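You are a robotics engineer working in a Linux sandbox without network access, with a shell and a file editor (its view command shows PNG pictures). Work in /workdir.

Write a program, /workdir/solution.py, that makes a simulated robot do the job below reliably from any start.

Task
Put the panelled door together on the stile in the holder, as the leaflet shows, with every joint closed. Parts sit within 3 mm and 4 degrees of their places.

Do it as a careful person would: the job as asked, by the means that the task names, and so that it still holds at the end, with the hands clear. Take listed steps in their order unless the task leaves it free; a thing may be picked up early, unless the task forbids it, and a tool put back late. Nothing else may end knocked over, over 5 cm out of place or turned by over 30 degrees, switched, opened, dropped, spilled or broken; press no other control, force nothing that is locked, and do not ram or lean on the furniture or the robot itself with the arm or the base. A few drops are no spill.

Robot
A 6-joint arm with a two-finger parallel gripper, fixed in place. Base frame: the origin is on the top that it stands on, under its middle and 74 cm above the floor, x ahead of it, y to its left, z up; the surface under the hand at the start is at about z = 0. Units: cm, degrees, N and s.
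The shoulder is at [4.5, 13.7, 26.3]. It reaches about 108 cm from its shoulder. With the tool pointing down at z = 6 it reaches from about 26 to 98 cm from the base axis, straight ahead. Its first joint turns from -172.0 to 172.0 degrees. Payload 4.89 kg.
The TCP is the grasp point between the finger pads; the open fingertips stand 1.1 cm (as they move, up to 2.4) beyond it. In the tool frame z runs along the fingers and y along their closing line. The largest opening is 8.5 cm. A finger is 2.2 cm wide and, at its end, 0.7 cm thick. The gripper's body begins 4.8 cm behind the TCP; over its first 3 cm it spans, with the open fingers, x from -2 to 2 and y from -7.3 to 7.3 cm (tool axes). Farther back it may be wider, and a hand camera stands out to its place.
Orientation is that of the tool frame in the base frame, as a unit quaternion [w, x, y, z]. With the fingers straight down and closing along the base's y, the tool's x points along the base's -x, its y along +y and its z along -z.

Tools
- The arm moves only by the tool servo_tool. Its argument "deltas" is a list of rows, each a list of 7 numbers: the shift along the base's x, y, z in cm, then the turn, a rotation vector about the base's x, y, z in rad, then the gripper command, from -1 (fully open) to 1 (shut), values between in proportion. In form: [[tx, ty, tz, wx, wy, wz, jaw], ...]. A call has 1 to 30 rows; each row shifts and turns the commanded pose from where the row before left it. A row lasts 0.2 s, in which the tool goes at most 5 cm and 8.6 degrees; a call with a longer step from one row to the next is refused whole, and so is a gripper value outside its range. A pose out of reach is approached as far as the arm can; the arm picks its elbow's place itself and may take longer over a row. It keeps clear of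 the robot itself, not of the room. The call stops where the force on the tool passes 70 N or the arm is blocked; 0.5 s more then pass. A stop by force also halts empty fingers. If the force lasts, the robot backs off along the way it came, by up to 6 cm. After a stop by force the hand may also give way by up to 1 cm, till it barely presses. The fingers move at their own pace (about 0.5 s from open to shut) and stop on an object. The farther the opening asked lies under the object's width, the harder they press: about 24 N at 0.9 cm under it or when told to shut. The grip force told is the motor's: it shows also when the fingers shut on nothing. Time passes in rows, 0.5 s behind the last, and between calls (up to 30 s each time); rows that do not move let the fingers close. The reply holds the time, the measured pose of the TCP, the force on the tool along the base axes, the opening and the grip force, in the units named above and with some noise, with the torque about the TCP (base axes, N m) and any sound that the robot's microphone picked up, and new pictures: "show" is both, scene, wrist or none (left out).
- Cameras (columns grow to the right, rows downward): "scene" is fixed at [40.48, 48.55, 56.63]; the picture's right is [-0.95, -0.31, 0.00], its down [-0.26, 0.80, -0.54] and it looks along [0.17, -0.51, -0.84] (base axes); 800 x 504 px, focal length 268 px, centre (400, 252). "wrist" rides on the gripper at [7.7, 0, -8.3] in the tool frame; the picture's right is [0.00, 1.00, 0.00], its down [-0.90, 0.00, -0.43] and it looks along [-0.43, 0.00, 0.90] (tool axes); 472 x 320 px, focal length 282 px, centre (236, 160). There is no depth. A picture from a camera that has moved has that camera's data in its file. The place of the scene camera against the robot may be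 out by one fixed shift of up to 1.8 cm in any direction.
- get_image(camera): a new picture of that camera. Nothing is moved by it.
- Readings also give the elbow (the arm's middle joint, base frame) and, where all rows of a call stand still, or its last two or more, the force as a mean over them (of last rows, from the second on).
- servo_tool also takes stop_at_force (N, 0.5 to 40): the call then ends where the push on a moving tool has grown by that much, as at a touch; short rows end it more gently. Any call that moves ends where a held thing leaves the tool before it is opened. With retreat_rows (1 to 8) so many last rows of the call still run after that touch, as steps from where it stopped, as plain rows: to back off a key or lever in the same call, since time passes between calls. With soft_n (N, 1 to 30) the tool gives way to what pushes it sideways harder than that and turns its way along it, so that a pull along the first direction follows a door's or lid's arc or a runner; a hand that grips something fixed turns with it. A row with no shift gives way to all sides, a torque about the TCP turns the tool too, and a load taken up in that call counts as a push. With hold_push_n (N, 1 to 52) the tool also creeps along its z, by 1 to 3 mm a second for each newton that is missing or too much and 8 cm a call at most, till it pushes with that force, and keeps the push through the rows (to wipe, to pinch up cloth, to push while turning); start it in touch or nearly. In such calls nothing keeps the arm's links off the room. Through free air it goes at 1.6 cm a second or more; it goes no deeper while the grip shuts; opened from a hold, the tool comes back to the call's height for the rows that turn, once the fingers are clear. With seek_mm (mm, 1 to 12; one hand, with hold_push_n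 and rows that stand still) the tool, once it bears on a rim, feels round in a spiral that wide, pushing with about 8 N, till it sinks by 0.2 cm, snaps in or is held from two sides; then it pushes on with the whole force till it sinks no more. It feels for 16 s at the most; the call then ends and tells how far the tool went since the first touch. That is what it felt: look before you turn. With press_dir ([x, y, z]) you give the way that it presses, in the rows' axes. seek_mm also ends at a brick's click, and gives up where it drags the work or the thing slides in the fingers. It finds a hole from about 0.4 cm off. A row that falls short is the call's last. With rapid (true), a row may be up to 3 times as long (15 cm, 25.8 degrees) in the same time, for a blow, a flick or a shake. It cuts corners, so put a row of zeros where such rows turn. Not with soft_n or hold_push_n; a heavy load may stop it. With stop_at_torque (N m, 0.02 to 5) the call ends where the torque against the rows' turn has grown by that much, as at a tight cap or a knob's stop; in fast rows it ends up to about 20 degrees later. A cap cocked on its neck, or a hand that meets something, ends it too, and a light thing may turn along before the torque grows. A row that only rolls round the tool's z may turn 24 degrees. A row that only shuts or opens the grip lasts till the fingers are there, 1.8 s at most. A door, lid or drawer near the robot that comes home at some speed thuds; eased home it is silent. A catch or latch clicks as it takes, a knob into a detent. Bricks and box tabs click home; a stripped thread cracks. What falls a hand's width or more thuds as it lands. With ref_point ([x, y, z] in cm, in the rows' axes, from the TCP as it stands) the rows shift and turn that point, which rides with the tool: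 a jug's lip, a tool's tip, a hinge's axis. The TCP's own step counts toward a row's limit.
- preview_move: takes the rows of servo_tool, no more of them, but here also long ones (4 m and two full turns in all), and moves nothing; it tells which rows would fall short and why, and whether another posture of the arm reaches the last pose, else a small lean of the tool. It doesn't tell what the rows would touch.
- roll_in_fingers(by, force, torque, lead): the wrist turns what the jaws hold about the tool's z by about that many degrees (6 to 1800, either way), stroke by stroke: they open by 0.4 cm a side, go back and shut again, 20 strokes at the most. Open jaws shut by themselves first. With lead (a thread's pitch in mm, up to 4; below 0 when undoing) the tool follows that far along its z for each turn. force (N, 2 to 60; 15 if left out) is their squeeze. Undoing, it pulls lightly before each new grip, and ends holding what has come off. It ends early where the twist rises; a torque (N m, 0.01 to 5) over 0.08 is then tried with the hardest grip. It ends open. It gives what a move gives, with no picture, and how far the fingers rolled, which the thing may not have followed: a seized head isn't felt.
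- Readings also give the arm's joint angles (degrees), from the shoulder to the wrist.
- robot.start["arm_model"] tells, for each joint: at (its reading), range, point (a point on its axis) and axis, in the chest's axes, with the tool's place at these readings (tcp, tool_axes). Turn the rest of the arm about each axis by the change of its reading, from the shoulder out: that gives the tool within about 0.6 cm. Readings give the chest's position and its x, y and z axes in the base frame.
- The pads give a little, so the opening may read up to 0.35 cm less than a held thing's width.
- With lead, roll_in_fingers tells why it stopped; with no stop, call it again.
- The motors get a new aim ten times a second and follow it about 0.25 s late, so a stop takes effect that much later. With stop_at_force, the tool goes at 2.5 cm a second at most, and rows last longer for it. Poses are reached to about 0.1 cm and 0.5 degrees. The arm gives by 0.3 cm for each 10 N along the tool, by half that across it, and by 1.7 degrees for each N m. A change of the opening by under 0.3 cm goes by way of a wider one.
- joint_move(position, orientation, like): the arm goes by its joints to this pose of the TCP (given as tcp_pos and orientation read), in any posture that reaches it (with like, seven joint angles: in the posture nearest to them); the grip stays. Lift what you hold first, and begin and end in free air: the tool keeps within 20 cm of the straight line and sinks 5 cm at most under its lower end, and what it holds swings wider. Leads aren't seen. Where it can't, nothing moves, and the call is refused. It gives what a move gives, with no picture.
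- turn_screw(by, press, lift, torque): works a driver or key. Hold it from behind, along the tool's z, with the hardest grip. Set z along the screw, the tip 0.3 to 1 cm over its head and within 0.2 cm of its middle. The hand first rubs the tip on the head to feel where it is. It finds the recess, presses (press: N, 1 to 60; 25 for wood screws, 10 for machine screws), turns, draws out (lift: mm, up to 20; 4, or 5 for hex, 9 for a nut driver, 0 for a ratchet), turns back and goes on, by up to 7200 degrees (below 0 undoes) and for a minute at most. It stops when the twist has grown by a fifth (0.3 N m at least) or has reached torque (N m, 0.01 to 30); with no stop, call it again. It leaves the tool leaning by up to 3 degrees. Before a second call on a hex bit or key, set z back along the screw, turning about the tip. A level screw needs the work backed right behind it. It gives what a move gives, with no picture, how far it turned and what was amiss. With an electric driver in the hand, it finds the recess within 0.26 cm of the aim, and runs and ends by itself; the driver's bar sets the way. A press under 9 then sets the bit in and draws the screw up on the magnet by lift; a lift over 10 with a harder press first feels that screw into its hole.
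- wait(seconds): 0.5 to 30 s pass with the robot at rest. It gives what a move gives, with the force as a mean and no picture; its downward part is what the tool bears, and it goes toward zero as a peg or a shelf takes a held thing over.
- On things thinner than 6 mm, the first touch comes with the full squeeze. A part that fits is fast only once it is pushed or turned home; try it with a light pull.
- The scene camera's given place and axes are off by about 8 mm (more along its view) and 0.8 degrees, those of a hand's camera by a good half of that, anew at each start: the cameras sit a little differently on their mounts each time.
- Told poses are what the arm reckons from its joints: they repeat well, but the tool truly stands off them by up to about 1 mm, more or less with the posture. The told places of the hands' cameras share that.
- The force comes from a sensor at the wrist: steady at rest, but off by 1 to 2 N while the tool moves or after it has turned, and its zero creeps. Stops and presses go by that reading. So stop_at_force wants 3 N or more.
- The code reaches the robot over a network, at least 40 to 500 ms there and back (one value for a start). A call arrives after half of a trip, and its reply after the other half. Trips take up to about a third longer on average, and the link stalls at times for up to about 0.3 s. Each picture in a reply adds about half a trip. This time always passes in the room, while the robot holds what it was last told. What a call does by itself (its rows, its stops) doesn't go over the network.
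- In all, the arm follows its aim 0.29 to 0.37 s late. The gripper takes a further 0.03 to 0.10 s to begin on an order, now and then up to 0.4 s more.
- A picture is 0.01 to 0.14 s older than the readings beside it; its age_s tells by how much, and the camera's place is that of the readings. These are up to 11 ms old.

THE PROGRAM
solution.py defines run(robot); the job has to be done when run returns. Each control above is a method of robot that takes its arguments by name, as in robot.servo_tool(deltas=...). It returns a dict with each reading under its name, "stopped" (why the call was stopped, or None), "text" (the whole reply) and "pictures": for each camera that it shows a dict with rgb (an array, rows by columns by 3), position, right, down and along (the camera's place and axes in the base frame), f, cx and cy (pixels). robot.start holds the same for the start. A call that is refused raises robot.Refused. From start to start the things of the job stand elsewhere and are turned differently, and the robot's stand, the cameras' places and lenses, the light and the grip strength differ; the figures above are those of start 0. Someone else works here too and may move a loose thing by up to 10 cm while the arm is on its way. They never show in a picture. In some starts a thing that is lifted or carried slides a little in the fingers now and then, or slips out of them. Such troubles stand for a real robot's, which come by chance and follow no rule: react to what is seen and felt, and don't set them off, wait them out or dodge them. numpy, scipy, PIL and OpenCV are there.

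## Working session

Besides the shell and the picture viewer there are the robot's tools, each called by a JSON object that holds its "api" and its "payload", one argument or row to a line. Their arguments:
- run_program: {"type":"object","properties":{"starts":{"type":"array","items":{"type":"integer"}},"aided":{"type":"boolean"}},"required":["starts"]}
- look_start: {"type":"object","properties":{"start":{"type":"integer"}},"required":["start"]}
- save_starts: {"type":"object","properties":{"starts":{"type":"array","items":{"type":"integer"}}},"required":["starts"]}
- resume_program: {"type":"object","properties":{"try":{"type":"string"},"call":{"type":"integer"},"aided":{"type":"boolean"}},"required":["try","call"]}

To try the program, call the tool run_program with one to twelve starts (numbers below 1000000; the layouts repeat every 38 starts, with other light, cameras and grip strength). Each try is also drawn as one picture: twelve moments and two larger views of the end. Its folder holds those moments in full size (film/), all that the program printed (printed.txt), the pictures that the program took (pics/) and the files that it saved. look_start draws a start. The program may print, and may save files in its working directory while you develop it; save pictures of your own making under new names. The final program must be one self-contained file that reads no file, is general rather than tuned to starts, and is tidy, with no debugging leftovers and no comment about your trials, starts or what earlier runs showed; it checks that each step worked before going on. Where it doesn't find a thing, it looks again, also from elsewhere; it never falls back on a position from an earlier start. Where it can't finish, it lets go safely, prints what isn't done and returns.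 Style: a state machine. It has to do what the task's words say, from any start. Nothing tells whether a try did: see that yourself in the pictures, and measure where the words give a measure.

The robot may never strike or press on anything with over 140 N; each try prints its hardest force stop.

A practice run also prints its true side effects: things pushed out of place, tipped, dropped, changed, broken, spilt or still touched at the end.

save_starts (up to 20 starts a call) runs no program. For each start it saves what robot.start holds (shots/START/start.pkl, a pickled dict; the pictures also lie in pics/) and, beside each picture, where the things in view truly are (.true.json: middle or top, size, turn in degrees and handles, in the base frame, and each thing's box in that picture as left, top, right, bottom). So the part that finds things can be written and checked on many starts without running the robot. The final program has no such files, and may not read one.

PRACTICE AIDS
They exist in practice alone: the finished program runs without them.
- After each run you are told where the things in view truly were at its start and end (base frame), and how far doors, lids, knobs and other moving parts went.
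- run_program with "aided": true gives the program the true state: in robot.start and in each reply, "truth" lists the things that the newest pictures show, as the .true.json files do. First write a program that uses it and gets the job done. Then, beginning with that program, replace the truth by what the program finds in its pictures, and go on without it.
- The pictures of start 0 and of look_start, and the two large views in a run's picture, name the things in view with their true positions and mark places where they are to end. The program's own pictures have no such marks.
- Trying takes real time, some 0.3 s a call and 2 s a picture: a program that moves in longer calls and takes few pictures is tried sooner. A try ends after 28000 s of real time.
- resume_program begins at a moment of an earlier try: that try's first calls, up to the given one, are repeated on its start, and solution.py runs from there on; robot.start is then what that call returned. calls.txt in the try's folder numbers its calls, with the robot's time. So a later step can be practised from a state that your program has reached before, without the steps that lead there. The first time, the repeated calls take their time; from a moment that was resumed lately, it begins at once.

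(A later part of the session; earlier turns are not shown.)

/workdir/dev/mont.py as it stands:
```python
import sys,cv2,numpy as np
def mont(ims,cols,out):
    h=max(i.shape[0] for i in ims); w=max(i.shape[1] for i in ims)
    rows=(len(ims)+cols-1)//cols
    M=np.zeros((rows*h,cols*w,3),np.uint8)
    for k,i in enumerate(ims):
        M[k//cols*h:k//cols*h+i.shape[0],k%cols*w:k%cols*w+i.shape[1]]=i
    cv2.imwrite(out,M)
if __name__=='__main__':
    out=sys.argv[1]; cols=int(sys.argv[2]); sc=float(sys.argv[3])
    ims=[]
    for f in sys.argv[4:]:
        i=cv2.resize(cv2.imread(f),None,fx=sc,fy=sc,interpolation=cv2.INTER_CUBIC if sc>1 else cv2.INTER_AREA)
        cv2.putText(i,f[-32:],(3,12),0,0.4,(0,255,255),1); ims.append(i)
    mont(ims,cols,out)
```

View /workdir/view/m1.png

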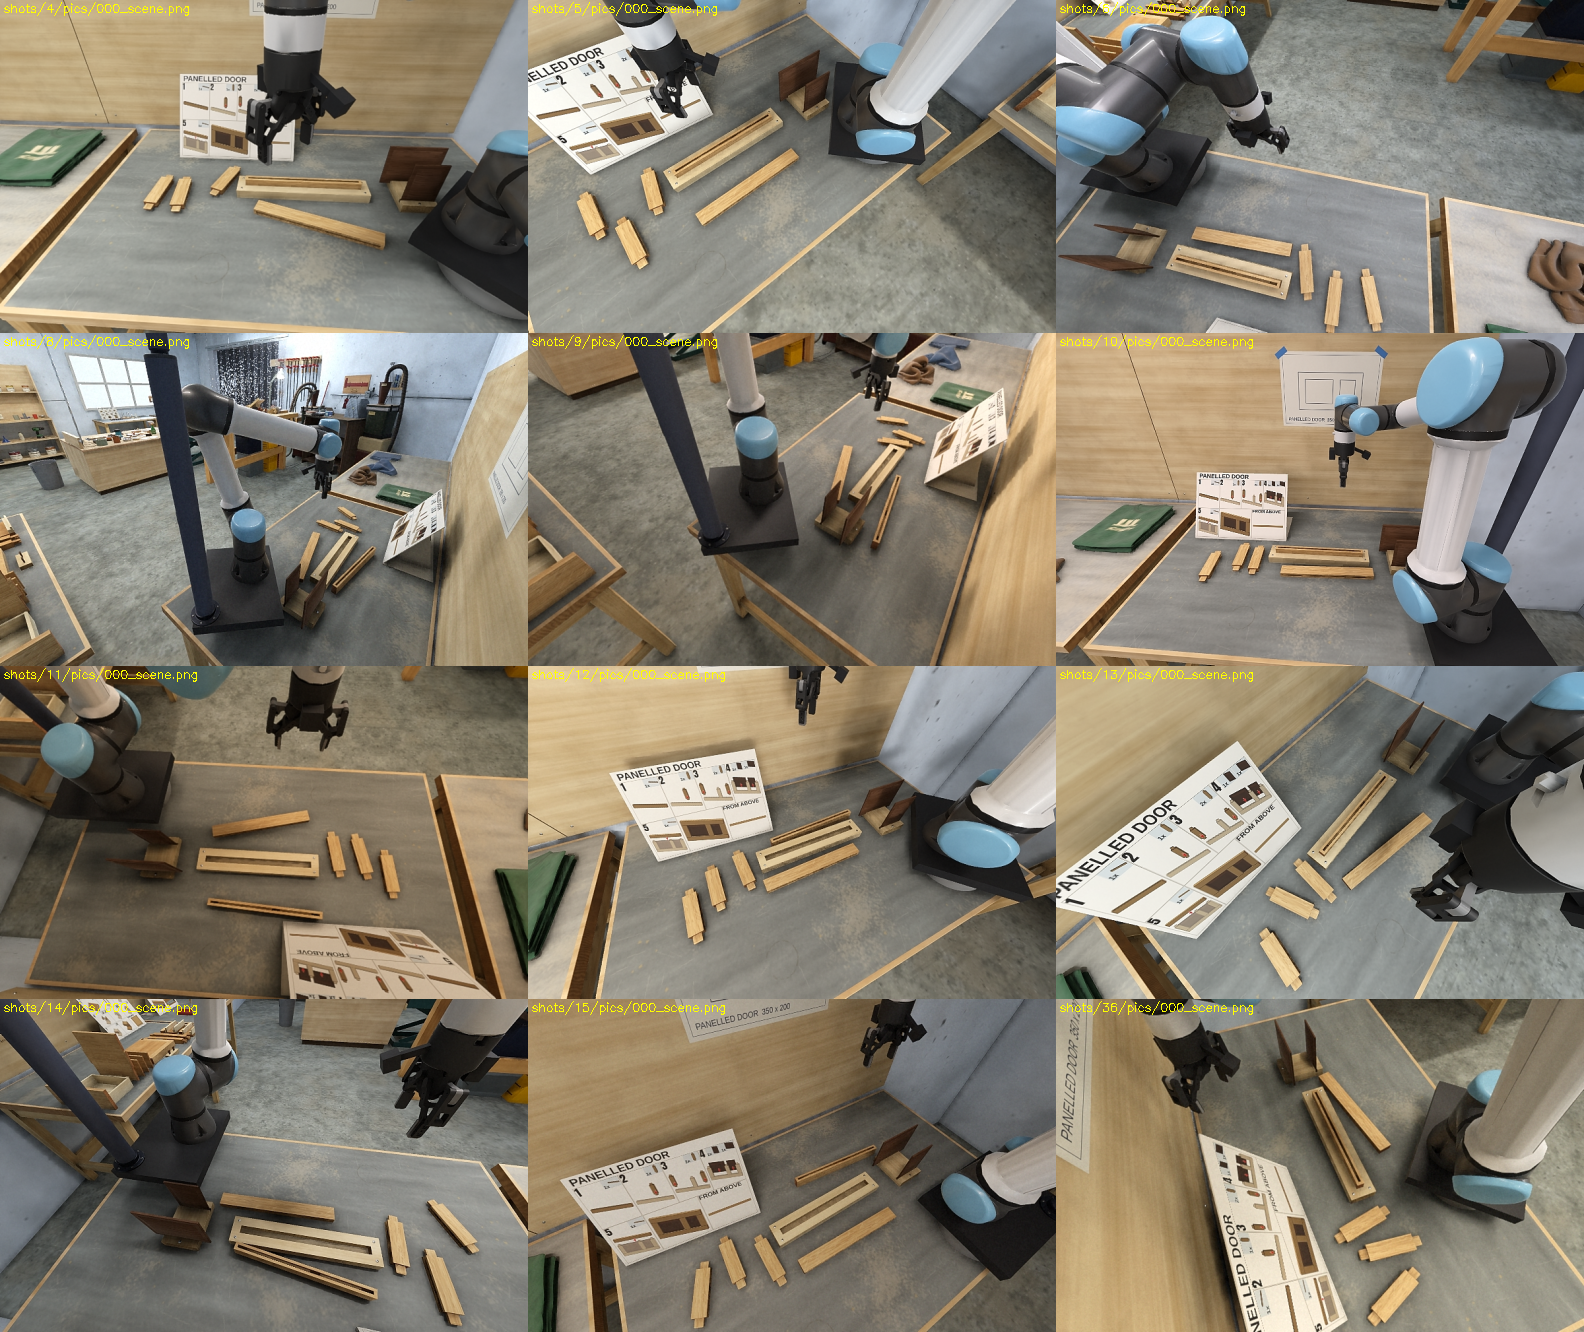

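View /workdir/runs/003_start1/pics/000_scene.png

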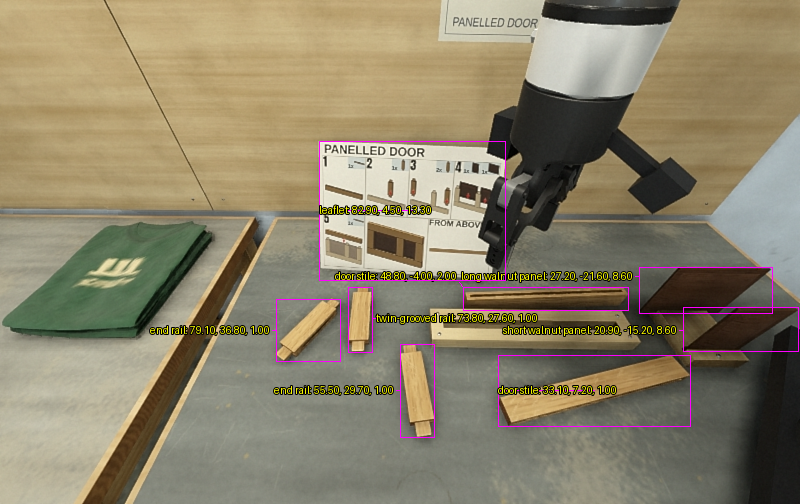

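```bash
cd /workdir; cat > dev/base.py <<'E'
import numpy as np, cv2, pickle
from scipy.spatial.transform import Rotation as Rot
CAM=np.array([7.7,0,-8.3]); 
def unit(v): v=np.asarray(v,float); return v/np.linalg.norm(v)
def q2R(q): return Rot.from_quat([q[1],q[2],q[3],q[0]]).as_matrix()
def R2q(R): x,y,z,w=Rot.from_matrix(R).as_quat(); return [float(w),float(x),float(y),float(z)]
def rot(ax,deg): return Rot.from_rotvec(unit(ax)*np.radians(deg)).as_matrix()
def hdir(deg): return np.array([np.cos(np.radians(deg)),np.sin(np.radians(deg)),0])
UP=np.array([0,0,1.])
def frame_zx(z,x):
    z=unit(z); x=unit(x-z*np.dot(x,z)); return np.column_stack([x,np.cross(z,x),z])
class Arm:
    def __init__(s,robot):
        s.robot=robot; s.r=robot.start; s.jaw=-1.; s.log=[]
    @property
    def p(s): return np.array(s.r['tcp_pos'],float)
    @property
    def R(s): return q2R(s.r['orientation'])
    def servo(s,rows,**k):
        s.r=s.robot.servo_tool(deltas=[[float(v) for v in r] for r in rows],**k); return s.r
    def move(s,p=None,R=None,jaw=None,step=4.,turn=8.,tail=0,**k):
        if jaw is not None: s.jaw=jaw
        p=s.p if p is None else np.asarray(p,float); R=s.R if R is None else R
        d=p-s.p; w=Rot.from_matrix(R@s.R.T).as_rotvec()
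        n=int(max(1,np.ceil(np.linalg.norm(d)/step),np.ceil(np.degrees(np.linalg.norm(w))/turn)))
        rows=[[*(d/n),*(w/n),s.jaw]]*n+[[0]*6+[s.jaw]]*tail
        for i in range(0,len(rows),30):
            s.servo(rows[i:i+30],**k)
            if s.r['stopped']: print('STOP',s.r['stopped']); break
        return s.r
    def look(s,target,view,dist,up,name=''):
        view=unit(view); 
        a=np.radians(25.43)
        upv=unit(up-view*np.dot(up,view))  # picture's up
        z=np.cos(a)*view+np.sin(a)*upv; x=-np.sin(a)*view+np.cos(a)*upv
        R=frame_zx(z,x); p=np.asarray(target)-view*dist-R@CAM
        s.move(p,R,tail=1)
        print(name,'want',p.round(2),'got',s.p,s.r['joint angles'])
        return s.snap(name)
    def snap(s,name='',cam='wrist'):
        r=s.robot.get_image(camera=cam); pic=r['pictures'][cam]; 
        s.log.append((name,pic,r.get('truth'),s.p,s.R)); return pic
    def save(s): pickle.dump(s.log,open('log.pkl','wb'))
E
cat dev/base.py > solution.py; cat >> solution.py <<'E'
def run(robot):
    a=Arm(robot); T=robot.start['truth']
    print(T)
    get=lambda n:[t for t in T if t['name']==n]
    L=get('leaflet')[0]; c=np.array(L['centre']); n=hdir(L['yaw']-90)
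    try:
        a.move(a.p+[0,0,5]); print(a.r['text']); print(a.r.keys())
        nn=unit(n*np.cos(np.radians(25))+UP*np.sin(np.radians(25)))
        c0=c+n*3
        side=hdir(L['yaw'])
        a.look(c0,-nn,36,UP,'leaf')
        for dz in (4,-4):
            for dx in (-11,0,11):
                a.look(c0+side*dx+UP*dz-n*dz*.4,-unit(nn+UP*0.2),22,UP,'leaf')
        a.move(a.p+[0,0,15])
        st=get('door stile')[1]; c=np.array(st['centre']); u=hdir(st['yaw']); v=hdir(st['yaw']+90)
        for dx in (-12,0,12):
            a.look(c+u*dx+UP*2,-UP,17,v,'stile')
        print(robot.get_image(camera='scene')['text'])
    finally:
        a.save()
E
```

```text
(no output)
```

{"api": "run_program", "payload": {
  "starts": [1],
  "aided": true
}}

```text
start 1: the program ran to its end; ended at 19 s after 23 calls; force stops 0; side effects: none; picture: runs/004_start1/film.png
truly, at the start (base frame, cm): door stile middle [33.1, 7.2, 1.0], turned -121.0 degrees; end rail middle [55.5, 29.7, 1.0], turned -127.0 degrees; end rail middle [79.1, 36.8, 1.0], turned -167.0 degrees; twin-grooved rail middle [73.8, 27.6, 1.0], turned -133.0 degrees; long walnut panel middle [27.2, -21.6, 8.6], turned -135.0 degrees; short walnut panel middle [20.9, -15.2, 8.6], turned -135.0 degrees; door stile middle [48.8, -4.0, 2.0], turned -132.0 degrees; leaflet middle [82.9, 4.5, 13.3], turned -139.0 degrees
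truly, at the end (base frame, cm): door stile middle [33.1, 7.2, 1.0], turned -121.0 degrees; end rail middle [55.5, 29.7, 1.0], turned -127.0 degrees; long walnut panel middle [27.2, -21.6, 8.6], turned -135.0 degrees; short walnut panel middle [20.9, -15.2, 8.6], turned -135.0 degrees; door stile middle [48.8, -4.0, 2.0], turned -132.0 degrees; leaflet middle [82.9, 4.5, 13.3], turned -139.0 degrees
ot_top_z': [0.0, 2.0]}, {'name': 'end rail', 'centre': [79.1, 36.8, 1.0], 'size': [4.0, 2.0, 16.0], 'yaw': -167.0, 'tilt': 90, 'foot_top_z': [0.0, 2.0]}, {'name': 'twin-grooved rail', 'centre': [73.8, 27.6, 1.0], 'size': [4.0, 2.0, 16.0], 'yaw': -133.0, 'tilt': 90, 'foot_top_z': [0.0, 2.0]}, {'name': 'long walnut panel', 'centre': [27.2, -21.6, 8.6], 'size': [16.4, 1.4, 13.5], 'yaw': -135.0, 'tilt': 0, 'foot_top_z': [1.8, 15.3]}, {'name': 'short walnut panel', 'centre': [20.9, -15.2, 8.6], 'size': [9.4, 1.4, 13.5], 'yaw': -135.0, 'tilt': 0, 'foot_top_z': [1.8, 15.3]}, {'name': 'door stile', 'centre': [48.8, -4.0, 2.0], 'size': [35.0, 2.0, 4.0], 'yaw': -132.0, 'tilt': 0, 'foot_top_z': [0.0, 4.0]}, {'name': 'leaflet', 'centre': [82.9, 4.5, 13.3], 'size': [42.0, 19.3, 26.5], 'yaw': -139.0, 'tilt': 0, 'foot_top_z': [0.0, 26.5]}]
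clock: 1.2
tcp_pos: [49.73, 21.03, 39.12]
orientation: [0.001, -0.001, 1.0, -0.001]
wrist_force: [0.5, -0.1, -0.7]
moment: [0.02, 0.07, -0.01]
finger_gap: 8.51
gripper_force: 0.0
joint angles: [9.7, -3.0, 0.0, 100.9, 98.0, 90.1, 9.6]
elbow: [3.69, 0.28, 68.71]
joints allow a turn about the tool's z of: [160.0, -180.0]
chest position: [0.01, -0.01, 26.3]
chest axes: [[1.0, 0.0, 0.0], [0.0, 1.0, 0.0], [0.0, 0.0, 1.0]]
dict_keys(['stopped', 'text', 'clock', 'tcp_pos', 'orientation', 'wrist_force', 'moment', 'finger_gap', 'gripper_force', 'joint angles', 'elbow', "joints allow a turn about the tool's z of", 'chest position', 'chest axes', 'truth', 'pictures'])
leaf want [65.01 25.08 20.88] got [62.69 24.46 23.58] [33.1, 38.6, 0.0, 94.0, 96.5, 169.5, -39.8]
leaf want [82.97 21.19 20.85] got [63.71 24.34 23.46] [32.5, 39.2, 0.0, 94.2, 102.8, 169.8, -46.0]
leaf want [74.67 13.97 20.85] got [64.12 24.08 23.3 ] [32.0, 39.4, 0.0, 95.4, 110.3, 169.5, -52.9]
leaf want [66.37  6.75 20.85] got [64.11 24.09 23.3 ] [32.0, 39.4, 0.0, 95.5, 110.3, 169.5, -52.9]
leaf want [80.87 23.6  12.85] got [64.11 24.09 23.3 ] [32.0, 39.4, 0.0, 95.5, 110.3, 169.5, -52.9]
leaf want [72.57 16.39 12.85] got [64.11 24.09 23.3 ] [32.0, 39.4, 0.0, 95.5, 110.3, 169.5, -52.9]
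leaf want [64.27  9.17 12.85] got [64.11 24.09 23.3 ] [32.0, 39.4, 0.0, 95.5, 110.3, 169.5, -52.9]
stile want [54.31  7.19 10.2 ] got [64.03 23.93 38.12] [32.0, 27.5, 0.0, 89.4, 92.7, 169.5, -53.2]
stile want [46.28 -1.73 10.2 ] got [64.03 23.94 38.12] [32.0, 27.5, 0.0, 89.4, 92.7, 169.5, -53.2]
stile want [ 38.25 -10.65  10.2 ] got [64.03 23.94 38.12] [32.0, 27.5, 0.0, 89.4, 92.7, 169.5, -53.2]
taken
```

```bash
cd /workdir; cat >> dev/base.py <<'E'
def wrap(a): return (a+180)%360-180
R0=np.diag([-1.,1,-1])
LO=np.array([-170,-95,2,-66,-170,-175.]); HI=np.array([170,112,164,273,170,175.])
B=np.array([6,0,26.3]); A2,A3,D4,D5,D6=42.5,39.2,13.4,10.,24.21
def fk(q):
    R1=rot(UP,q[0]); Y=(0,1,0)
    e=rot(Y,q[1])@[0,0,A2]; w1=e+rot(Y,q[1]+q[2])@[0,0,A3]; Rp=rot(Y,q[1]+q[2]-q[3])
    wc=w1+[0,D4,0]+Rp@[D5,0,0]
    R=R1@Rp@rot((1,0,0),90-q[4])@R0@rot(UP,q[5])
    return B+R1@wc+R[:,2]*D6,R
def ik(p,R):
    wc=p-R[:,2]*D6-B; r=np.hypot(wc[0],wc[1])
    if r<D4+.5: return None
    q1=np.degrees(np.arctan2(wc[1],wc[0])-np.arcsin(D4/r)); R1=rot(UP,q1)
    z=R1.T@R[:,2]; q5=np.degrees(np.arccos(np.clip(z[1],-1,1))); phi=np.degrees(np.arctan2(-z[0],-z[2]))
    Rp=rot((0,1,0),phi); w=R1.T@wc-Rp@[D5,0,0]
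    c=(w[0]**2+w[2]**2-A2**2-A3**2)/(2*A2*A3)
    if abs(c)>1: return None
    q3=np.arccos(c); q2=np.degrees(np.arctan2(w[0],w[2])-np.arctan2(A3*np.sin(q3),A2+A3*np.cos(q3))); q3=np.degrees(q3)
    M=(R1@Rp@rot((1,0,0),90-q5)@R0).T@R
    q=np.array([wrap(q1),q2,q3,(q2+q3-phi+76)%360-76,q5,np.degrees(np.arctan2(M[1,0],M[0,0]))])
    return q if (q>LO+2).all() and (q<HI-2).all() else None
def jq(s): return np.delete(np.array(s.r['joint angles'],float),2)
def jmove(s,p,R,**k):
    q1=ik(np.asarray(p,float),R)
    if q1 is None: print('no ik',p); return None
    q0=jq(s); n=2
    while True:
        P=[fk(q0+(q1-q0)*t) for t in np.linspace(0,1,n+1)]; P[0]=(s.p,s.R); P[-1]=(p,R)
        rows=[[*(b[0]-a[0]),*Rot.from_matrix(b[1]@a[1].T).as_rotvec(),s.jaw] for a,b in zip(P,P[1:])]
        A=np.array(rows)
        if np.linalg.norm(A[:,:3],axis=1).max()<4.5 and np.linalg.norm(A[:,3:6],axis=1).max()<.14: break
        n+=1
    rows.append([0]*6+[s.jaw])
    for i in range(0,len(rows),30):
        s.servo(rows[i:i+30],**k)
        if s.r['stopped']: print('STOP',s.r['stopped']); break
    return s.r
Arm.jmove=jmove
def look(s,target,view,dist,up,name=''):
    view=unit(view); a=np.radians(25.43)
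    upv=unit(up-view*np.dot(up,view))
    R=frame_zx(np.cos(a)*view+np.sin(a)*upv,-np.sin(a)*view+np.cos(a)*upv); p=np.asarray(target)-view*dist-R@CAM
    if s.jmove(p,R) is None: return
    print(name,'want',p.round(2),'got',s.p,s.r['joint angles'])
    return s.snap(name)
Arm.look=look
E
python3 - <<'E'
import sys; sys.path.insert(0,'dev')
from base import *
for s in range(0,38,4):
    d=pickle.load(open(f'shots/{s}/start.pkl','rb'))
    q=np.delete(d['arm_model']['at'],2); p,R=fk(q)
    print((p-d['tcp_pos']).round(2), np.abs(R-q2R(d['orientation'])).max().round(4), (ik(p,R)-q).round(2), d['chest position'], d['arm_model']['range']==pickle.load(open(f'shots/0/start.pkl','rb'))['arm_model']['range'])
    w=d['pictures']['wrist']; R=q2R(d['orientation']); print('   ',(R.T@(w['position']-d['tcp_pos'])).round(2),(R.T@w['along']).round(3),(R.T@w['right']).round(3))
E
cat dev/base.py > solution.py; cat >> solution.py <<'E'
def run(robot):
    a=Arm(robot); T=robot.start['truth']
    get=lambda n:[t for t in T if t['name']==n]
    L=get('leaflet')[0]; c=np.array(L['centre']); n=hdir(L['yaw']-90)
    try:
        a.move(a.p+[0,0,5])
        nn=unit(n*np.cos(np.radians(55))+UP*np.sin(np.radians(55)))
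        c0=c+n*3
        side=hdir(L['yaw'])
        a.look(c0,-nn,36,UP,'leaf')
        for dz in (4,-5):
            for dx in (-11,0,11):
                a.look(c0+side*dx+UP*dz-n*dz*.4,-nn,23,UP,'leaf')
        a.move(a.p+[0,0,15])
        st=get('door stile')[1]; c=np.array(st['centre']); u=hdir(st['yaw']); v=hdir(st['yaw']-90)
        a.look(c+UP*2,-UP,35,v,'stile')
        for dx in (-12,0,12):
            a.look(c+u*dx+UP*2,-UP,17,v,'stile')
        a.look(c+v*10+UP*2,-UP,30,v,'holder')
        a.look(c+v*10-u*12+UP*2,-UP,18,v,'holder')
    finally:
        a.save()
E
```

```text
[-0.01 -0.01 -0.  ] 0.0005 [-0. -0.  0.  0.  0.  0.] [0.0, 0.0, 26.31] True
    [ 7.78  0.08 -8.24] [-0.429  0.     0.903] [0. 1. 0.]
[ 0.01 -0.01  0.01] 0.0007 [ 0. -0. -0. -0.  0.  0.] [0.02, -0.01, 26.3] True
    [ 7.77  0.07 -8.23] [-0.43   0.001  0.903] [ 0.001  1.    -0.001]
[-0.02  0.03 -0.02] 0.001 [0. 0. 0. 0. 0. 0.] [0.01, 0.0, 26.29] True
    [ 7.68 -0.1  -8.18] [-0.431  0.001  0.903] [-0.     1.    -0.001]
[-0.01 -0.   -0.02] 0.0003 [-0. -0.  0.  0.  0. -0.] [-0.01, -0.01, 26.31] True
    [ 7.81  0.05 -8.19] [-0.43  -0.     0.903] [0. 1. 0.]
[ 0.01 -0.01  0.  ] 0.0004 [0. 0. 0. 0. 0. 0.] [0.0, 0.0, 26.29] True
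    [ 7.65  0.11 -8.22] [-0.43  -0.001  0.903] [-0.     1.     0.001]
[-0.01  0.01  0.  ] 0.0007 [-0. -0.  0.  0.  0. -0.] [-0.01, -0.01, 26.3] True
    [ 7.77  0.02 -8.24] [-0.431 -0.     0.903] [-0.  1.  0.]
[-0.    0.02 -0.02] 0.0001 [ 0. -0.  0. -0.  0.  0.] [-0.02, 0.0, 26.28] True
    [ 7.63  0.09 -8.22] [-0.43  -0.     0.903] [-0.001  1.    -0.   ]
[-0.   -0.    0.01] 0.001 [ 0.  0.  0. -0.  0.  0.] [-0.0, -0.01, 26.3] True
    [ 7.58 -0.07 -8.26] [-0.43  -0.     0.903] [0.001 1.    0.   ]
[ 0.02 -0.01  0.  ] 0.0012 [0. 0. 0. 0. 0. 0.] [0.01, -0.0, 26.32] True
    [ 7.58 -0.01 -8.27] [-0.43   0.001  0.903] [-0.001  1.    -0.001]
[-0.    0.01  0.01] 0.0007 [ 0.  0. -0. -0.  0.  0.] [-0.01, -0.0, 26.28] True
    [ 7.58 -0.06 -8.24] [-0.431 -0.001  0.902] [-0.001  1.     0.001]
```

{"api": "run_program", "payload": {
  "starts": [1],
  "aided": true
}}

```text
start 1: the program ran to its end; ended at 37 s after 28 calls; force stops 0; side effects: none; picture: runs/005_start1/film.png
truly, at the start (base frame, cm): door stile middle [33.1, 7.2, 1.0], turned -121.0 degrees; end rail middle [55.5, 29.7, 1.0], turned -127.0 degrees; end rail middle [79.1, 36.8, 1.0], turned -167.0 degrees; twin-grooved rail middle [73.8, 27.6, 1.0], turned -133.0 degrees; long walnut panel middle [27.2, -21.6, 8.6], turned -135.0 degrees; short walnut panel middle [20.9, -15.2, 8.6], turned -135.0 degrees; door stile middle [48.8, -4.0, 2.0], turned -132.0 degrees; leaflet middle [82.9, 4.5, 13.3], turned -139.0 degrees
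truly, at the end (base frame, cm): door stile middle [33.1, 7.2, 1.0], turned -121.0 degrees; end rail middle [55.5, 29.7, 1.0], turned -127.0 degrees; end rail middle [79.1, 36.8, 1.0], turned -167.0 degrees; twin-grooved rail middle [73.8, 27.6, 1.0], turned -133.0 degrees; long walnut panel middle [27.2, -21.6, 8.6], turned -135.0 degrees; short walnut panel middle [20.9, -15.2, 8.6], turned -135.0 degrees; door stile middle [48.8, -4.0, 2.0], turned -132.0 degrees; leaflet middle [82.9, 4.5, 13.3], turned -139.0 degrees
leaf want [69.63 19.77 32.  ] got [69.61 19.7  31.97] [22.9, 28.7, 0.0, 100.0, 157.1, 145.9, -123.1]
leaf want [83.87 20.15 25.35] got [83.87 20.2  25.37] [18.9, 48.6, 0.0, 76.5, 158.4, 143.6, -129.3]
leaf want [75.57 12.93 25.35] got [75.57 12.97 25.35] [15.0, 38.4, 0.0, 98.1, 174.5, 141.4, -135.2]
leaf want [67.27  5.72 25.35] got [67.31  5.66 25.37] [9.5, 29.9, 0.0, 116.2, 188.7, 137.9, -140.8]
leaf want [81.51 22.87 16.35] got [81.45 22.91 16.33] [21.6, 55.2, 0.0, 79.0, 164.4, 145.2, -125.3]
leaf want [73.21 15.65 16.35] got [73.23 15.64 16.34] [18.1, 46.7, 0.0, 100.2, 181.4, 143.3, -130.6]
leaf want [64.91  8.43 16.35] got [64.97  8.45 16.37] [13.2, 40.7, 0.0, 118.3, 198.3, 140.3, -136.9]
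stile want [51.32 -6.27 28.2 ] got [51.39 -6.28 28.19] [-28.1, 10.1, 0.0, 100.6, 85.7, 84.3, 12.7]
stile want [59.35  2.65 10.2 ] got [59.23  2.68 10.13] [-16.6, 31.0, 0.0, 102.1, 109.7, 79.5, 23.0]
stile want [51.32 -6.27 10.2 ] got [51.36 -6.31 10.26] [-28.3, 24.1, 0.0, 113.2, 112.6, 83.9, 12.6]
stile want [ 43.29 -15.19  10.2 ] got [ 43.3  -15.18  10.25] [-41.7, 19.1, 0.0, 121.0, 115.2, 89.7, 0.0]
holder want [43.89  0.42 23.2 ] got [43.85  0.4  23.18] [-25.0, 1.5, 0.0, 118.5, 95.2, 82.9, 15.2]
holder want [51.92  9.34 11.2 ] got [51.92  9.42 11.2 ] [-11.8, 22.4, 0.0, 114.8, 114.7, 77.5, 27.8]
```

```bash
cd /workdir; ls runs/005_start1 runs/005_start1/pics; cat runs/005_start1/calls.txt | cut -c1-150 | head -5; F=(runs/005_start1/pics/*wrist.png); python3 dev/mont.py view/m1.png 2 2 ${F[@]:1:1} ${F[@]:2:3} ${F[@]:6:2};  python3 dev/mont.py view/m2.png 2 2 ${F[@]:8:6}
```

```text
runs/005_start1:
calls.txt
film
film.png
log.pkl
pics
printed.txt
solution.py

runs/005_start1/pics:
000_scene.json
000_scene.png
000_wrist.json
000_wrist.png
004_wrist.json
004_wrist.png
006_wrist.json
006_wrist.png
008_wrist.json
008_wrist.png
011_wrist.json
011_wrist.png
013_wrist.json
013_wrist.png
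015_wrist.json
015_wrist.png
018_wrist.json
018_wrist.png
022_wrist.json
022_wrist.png
024_wrist.json
024_wrist.png
026_wrist.json
026_wrist.png
029_wrist.json
029_wrist.png
031_wrist.json
031_wrist.png
033_wrist.json
033_wrist.png
1 1.2 s servo_tool
2 6.2 s servo_tool
3 6.4 s get_image
4 8.2 s servo_tool
5 8.4 s get_image
```

View /workdir/view/m1.png

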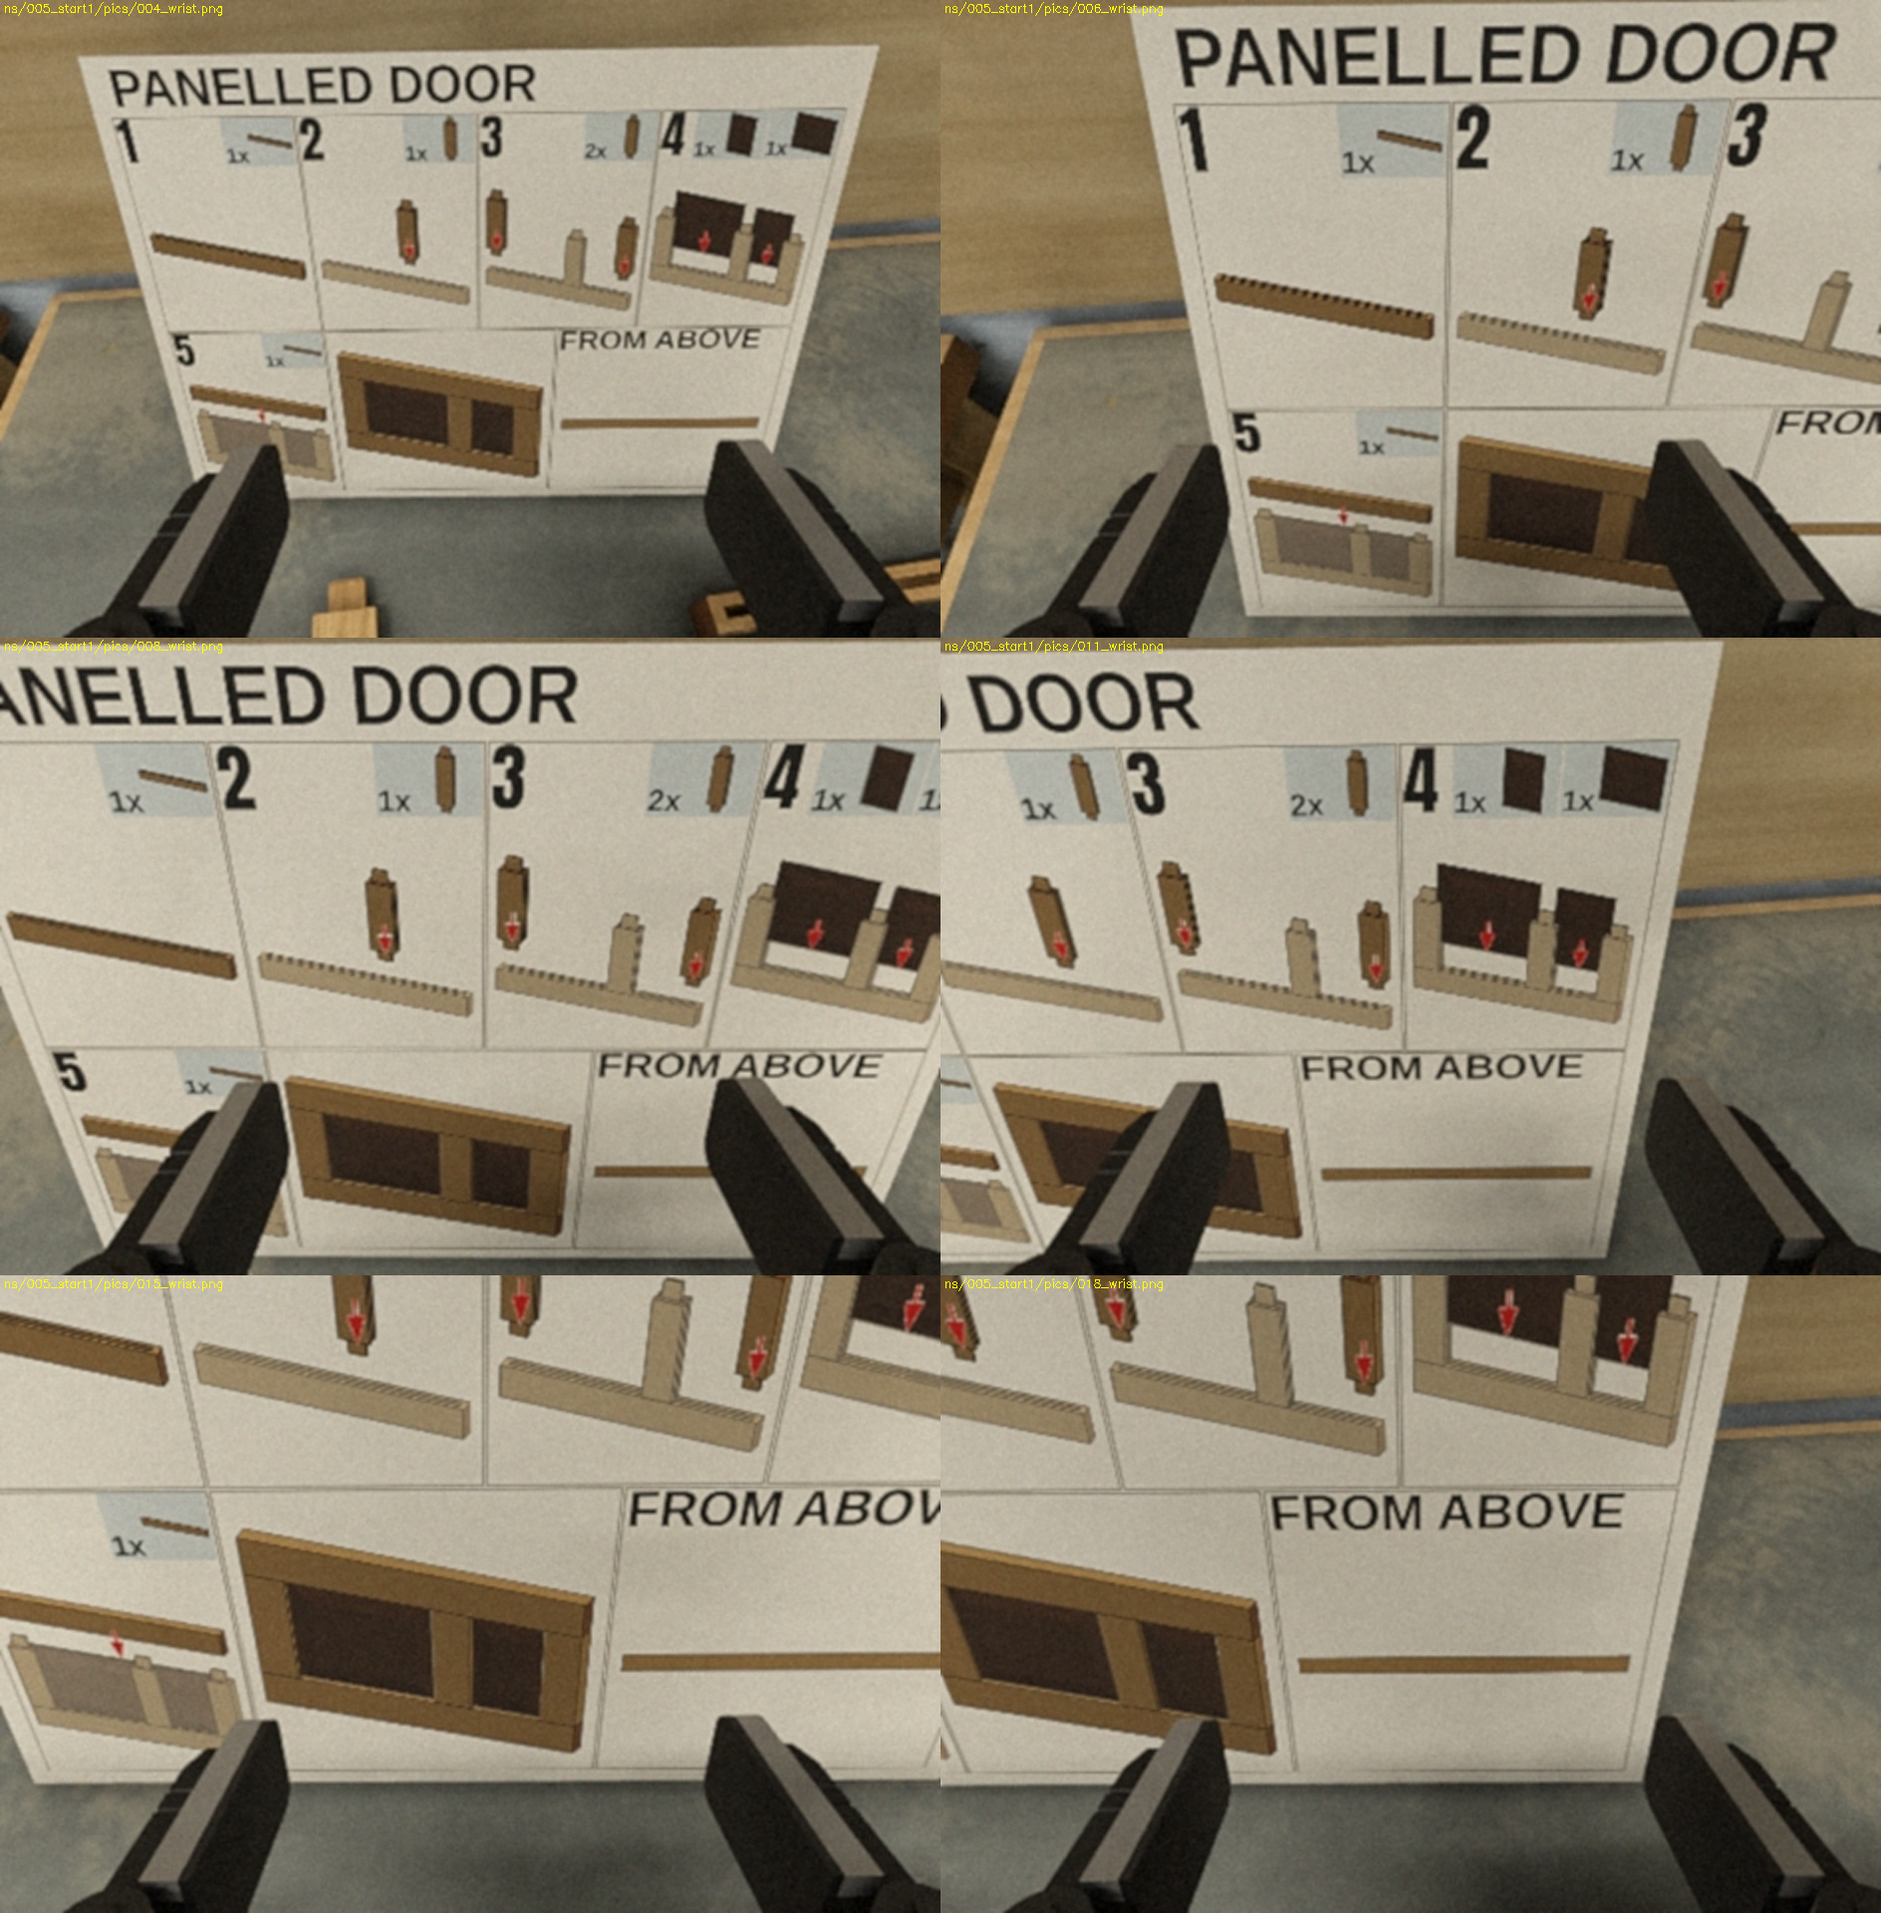

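View /workdir/view/m2.png

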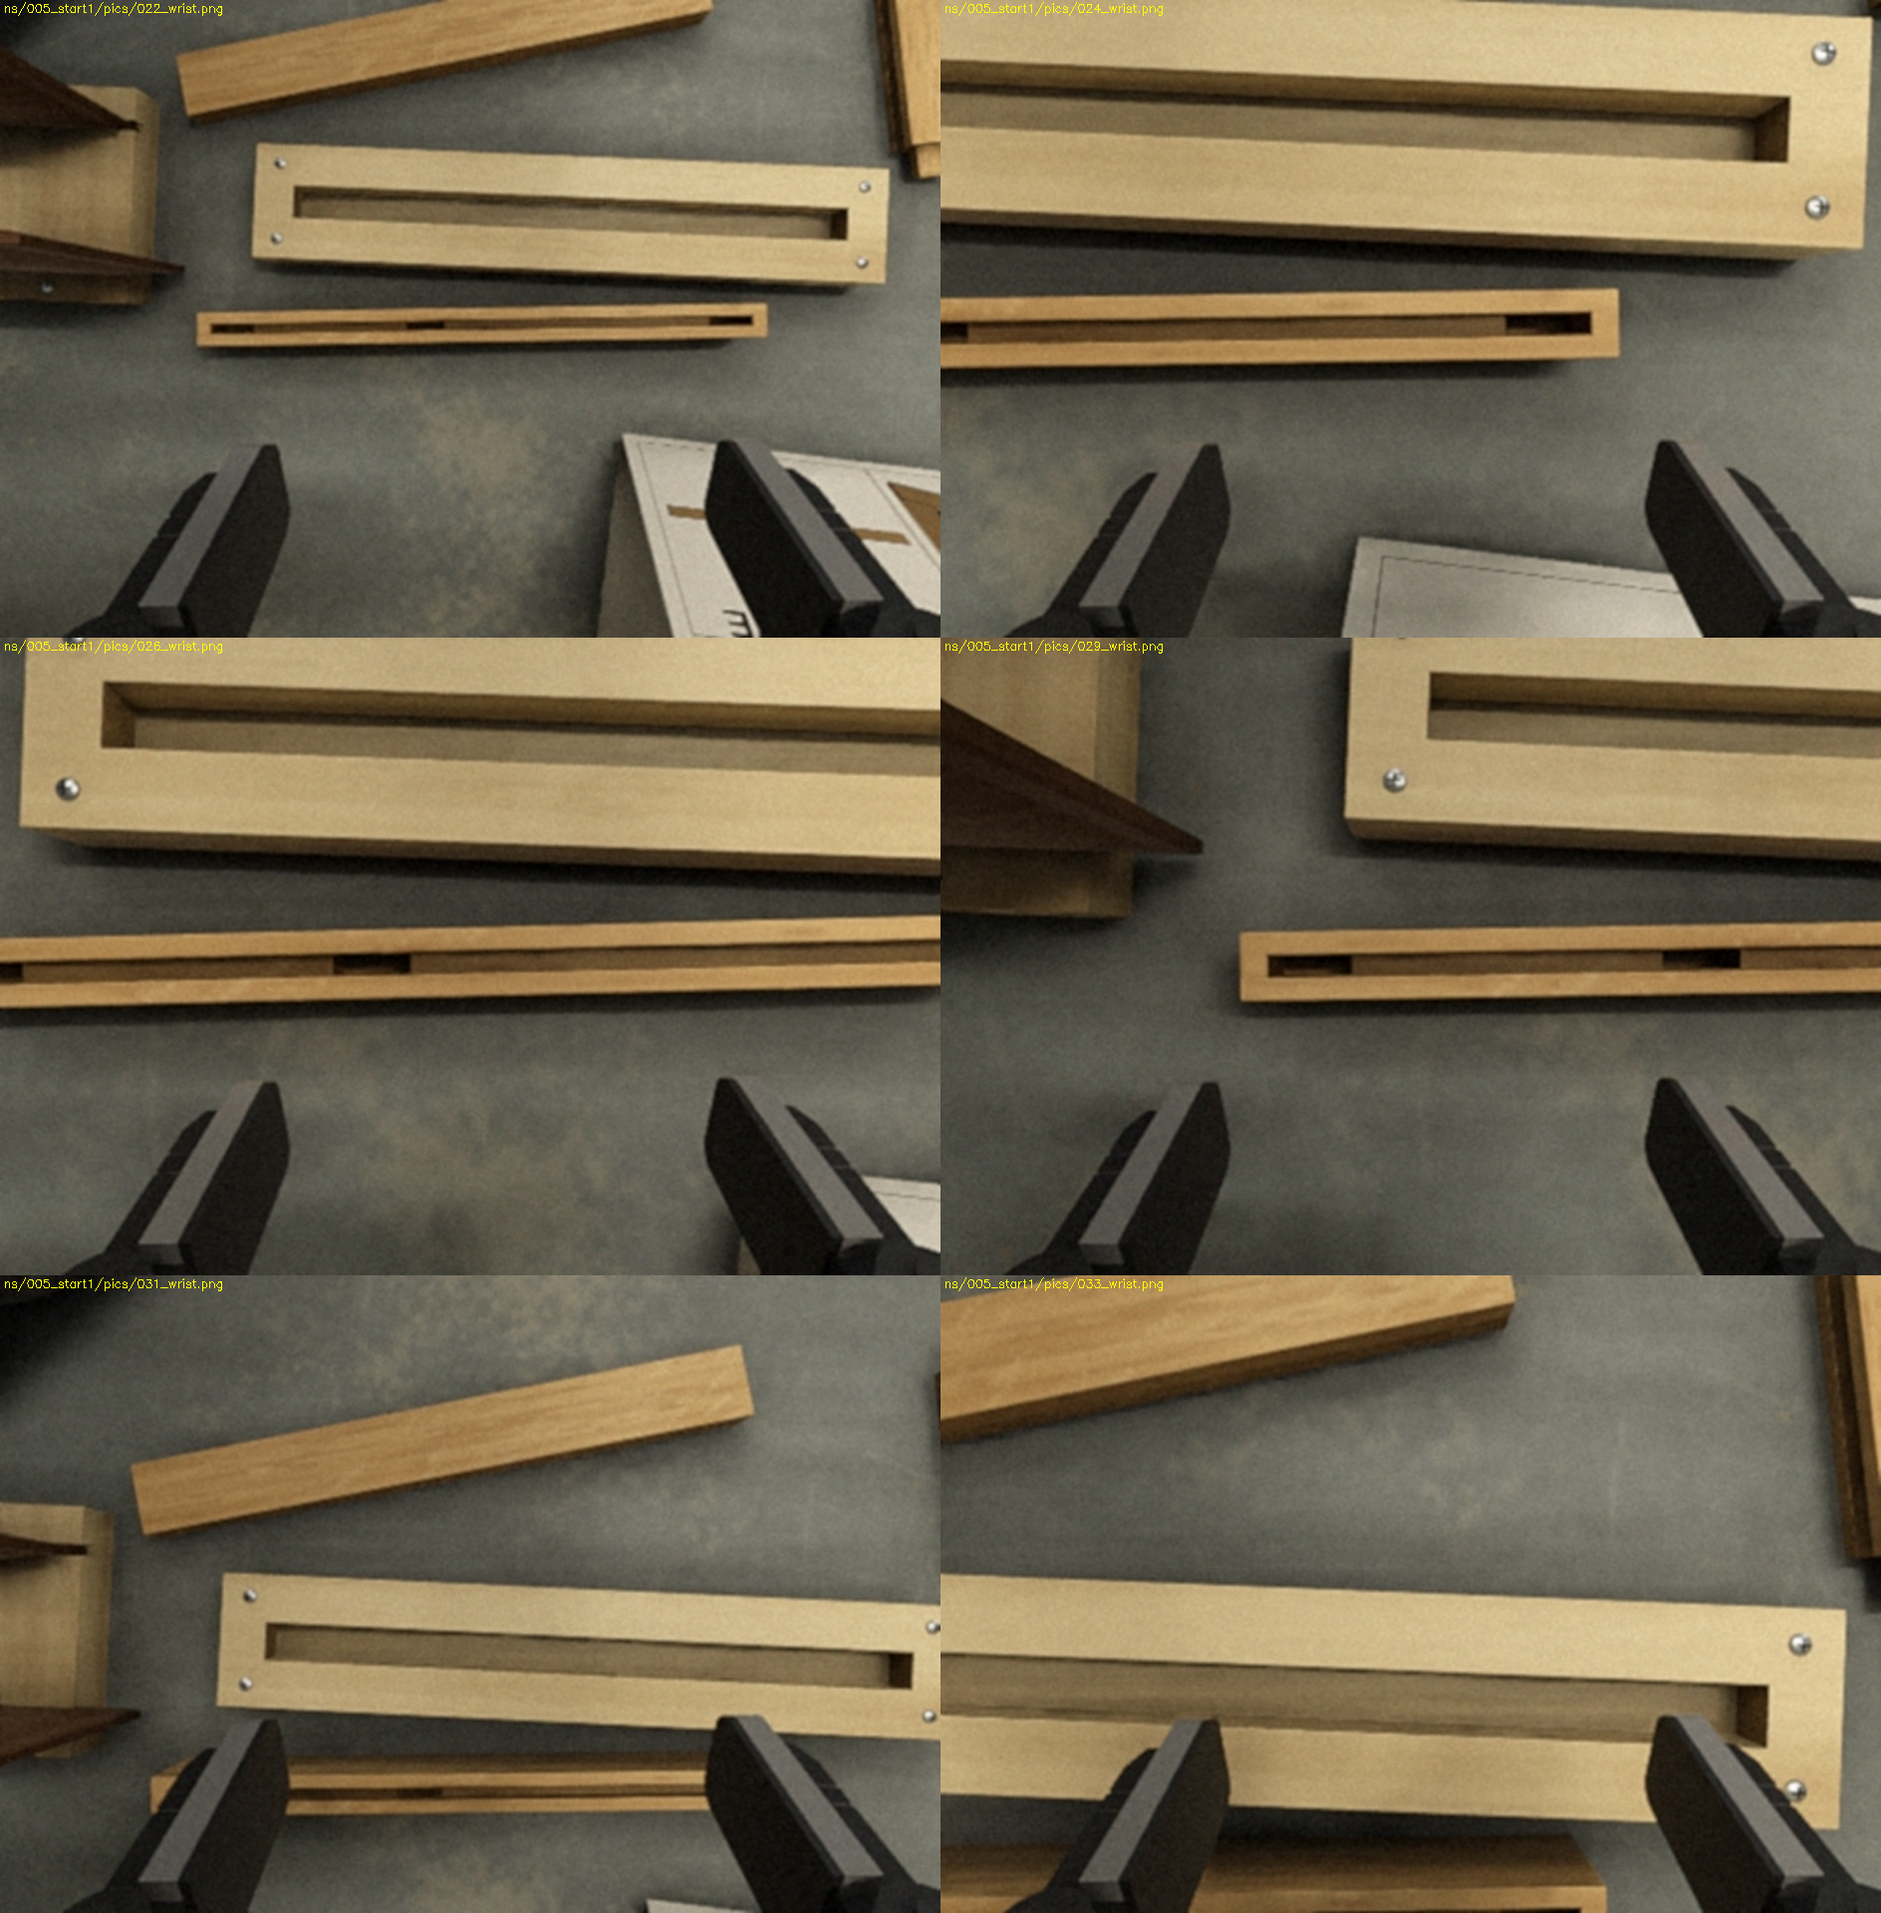

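```bash
cd /workdir; cat dev/base.py > solution.py; cat >> solution.py <<'E'
def run(robot):
    a=Arm(robot); T=robot.start['truth']
    get=lambda n:[t for t in T if t['name']==n]
    try:
        a.move(a.p+[0,0,5])
        st=get('door stile')[1]; h=np.array(st['centre']); U=-hdir(st['yaw']); V=hdir(st['yaw']-90)
        a.look(h+UP*2,-UP,35,V,'stile')
        a.look(h+UP*2+U*15,-UP-U*.5,20,V,'stile')
        a.look(h+UP*2+U*15,-UP+V*.8,22,V,'stile')
        a.look(h+UP*2-U*12,-UP+V*.4,22,V,'stile')
        r=get('end rail')[1]; c=np.array(r['centre']); u=hdir(r['yaw']); v=hdir(r['yaw']-90)
        a.look(c,-UP,30,v,'rail')
        a.look(c,-UP,18,u,'rail')
        a.look(c,-UP+u*1.2,22,UP,'rail')
        a.look(c,-UP-u*1.,22,u,'rail')
        a.look(c+v*7,-UP-v*1.,18,v,'rail')
        a.move(a.p+[0,0,15])
        r=get('door stile')[0]; c=np.array(r['centre']); u=hdir(r['yaw']); v=hdir(r['yaw']-90)
        a.look(c,-UP,35,v,'flat')
        a.look(c,-UP-v*1.,28,v,'flat')
        a.look(c,-UP-v*2.,28,v,'flat')
        a.look(c,-UP-v*3.,34,v,'flat')
        a.move(a.p+[0,0,20])
        r=get('long walnut panel')[0]; c=np.array(r['centre'])+V*4.5
        a.look(c,-UP,35,V,'panel')
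        a.look(c-V*4.5,-UP,24,V,'panel')
        a.look(c,-UP-V*.6,30,V,'panel')
        a.look(c,-UP+V*.6,30,V,'panel')
        a.look(c,-UP-U*.8,30,V,'panel')
    finally:
        a.save()
E
```

```text
(no output)
```

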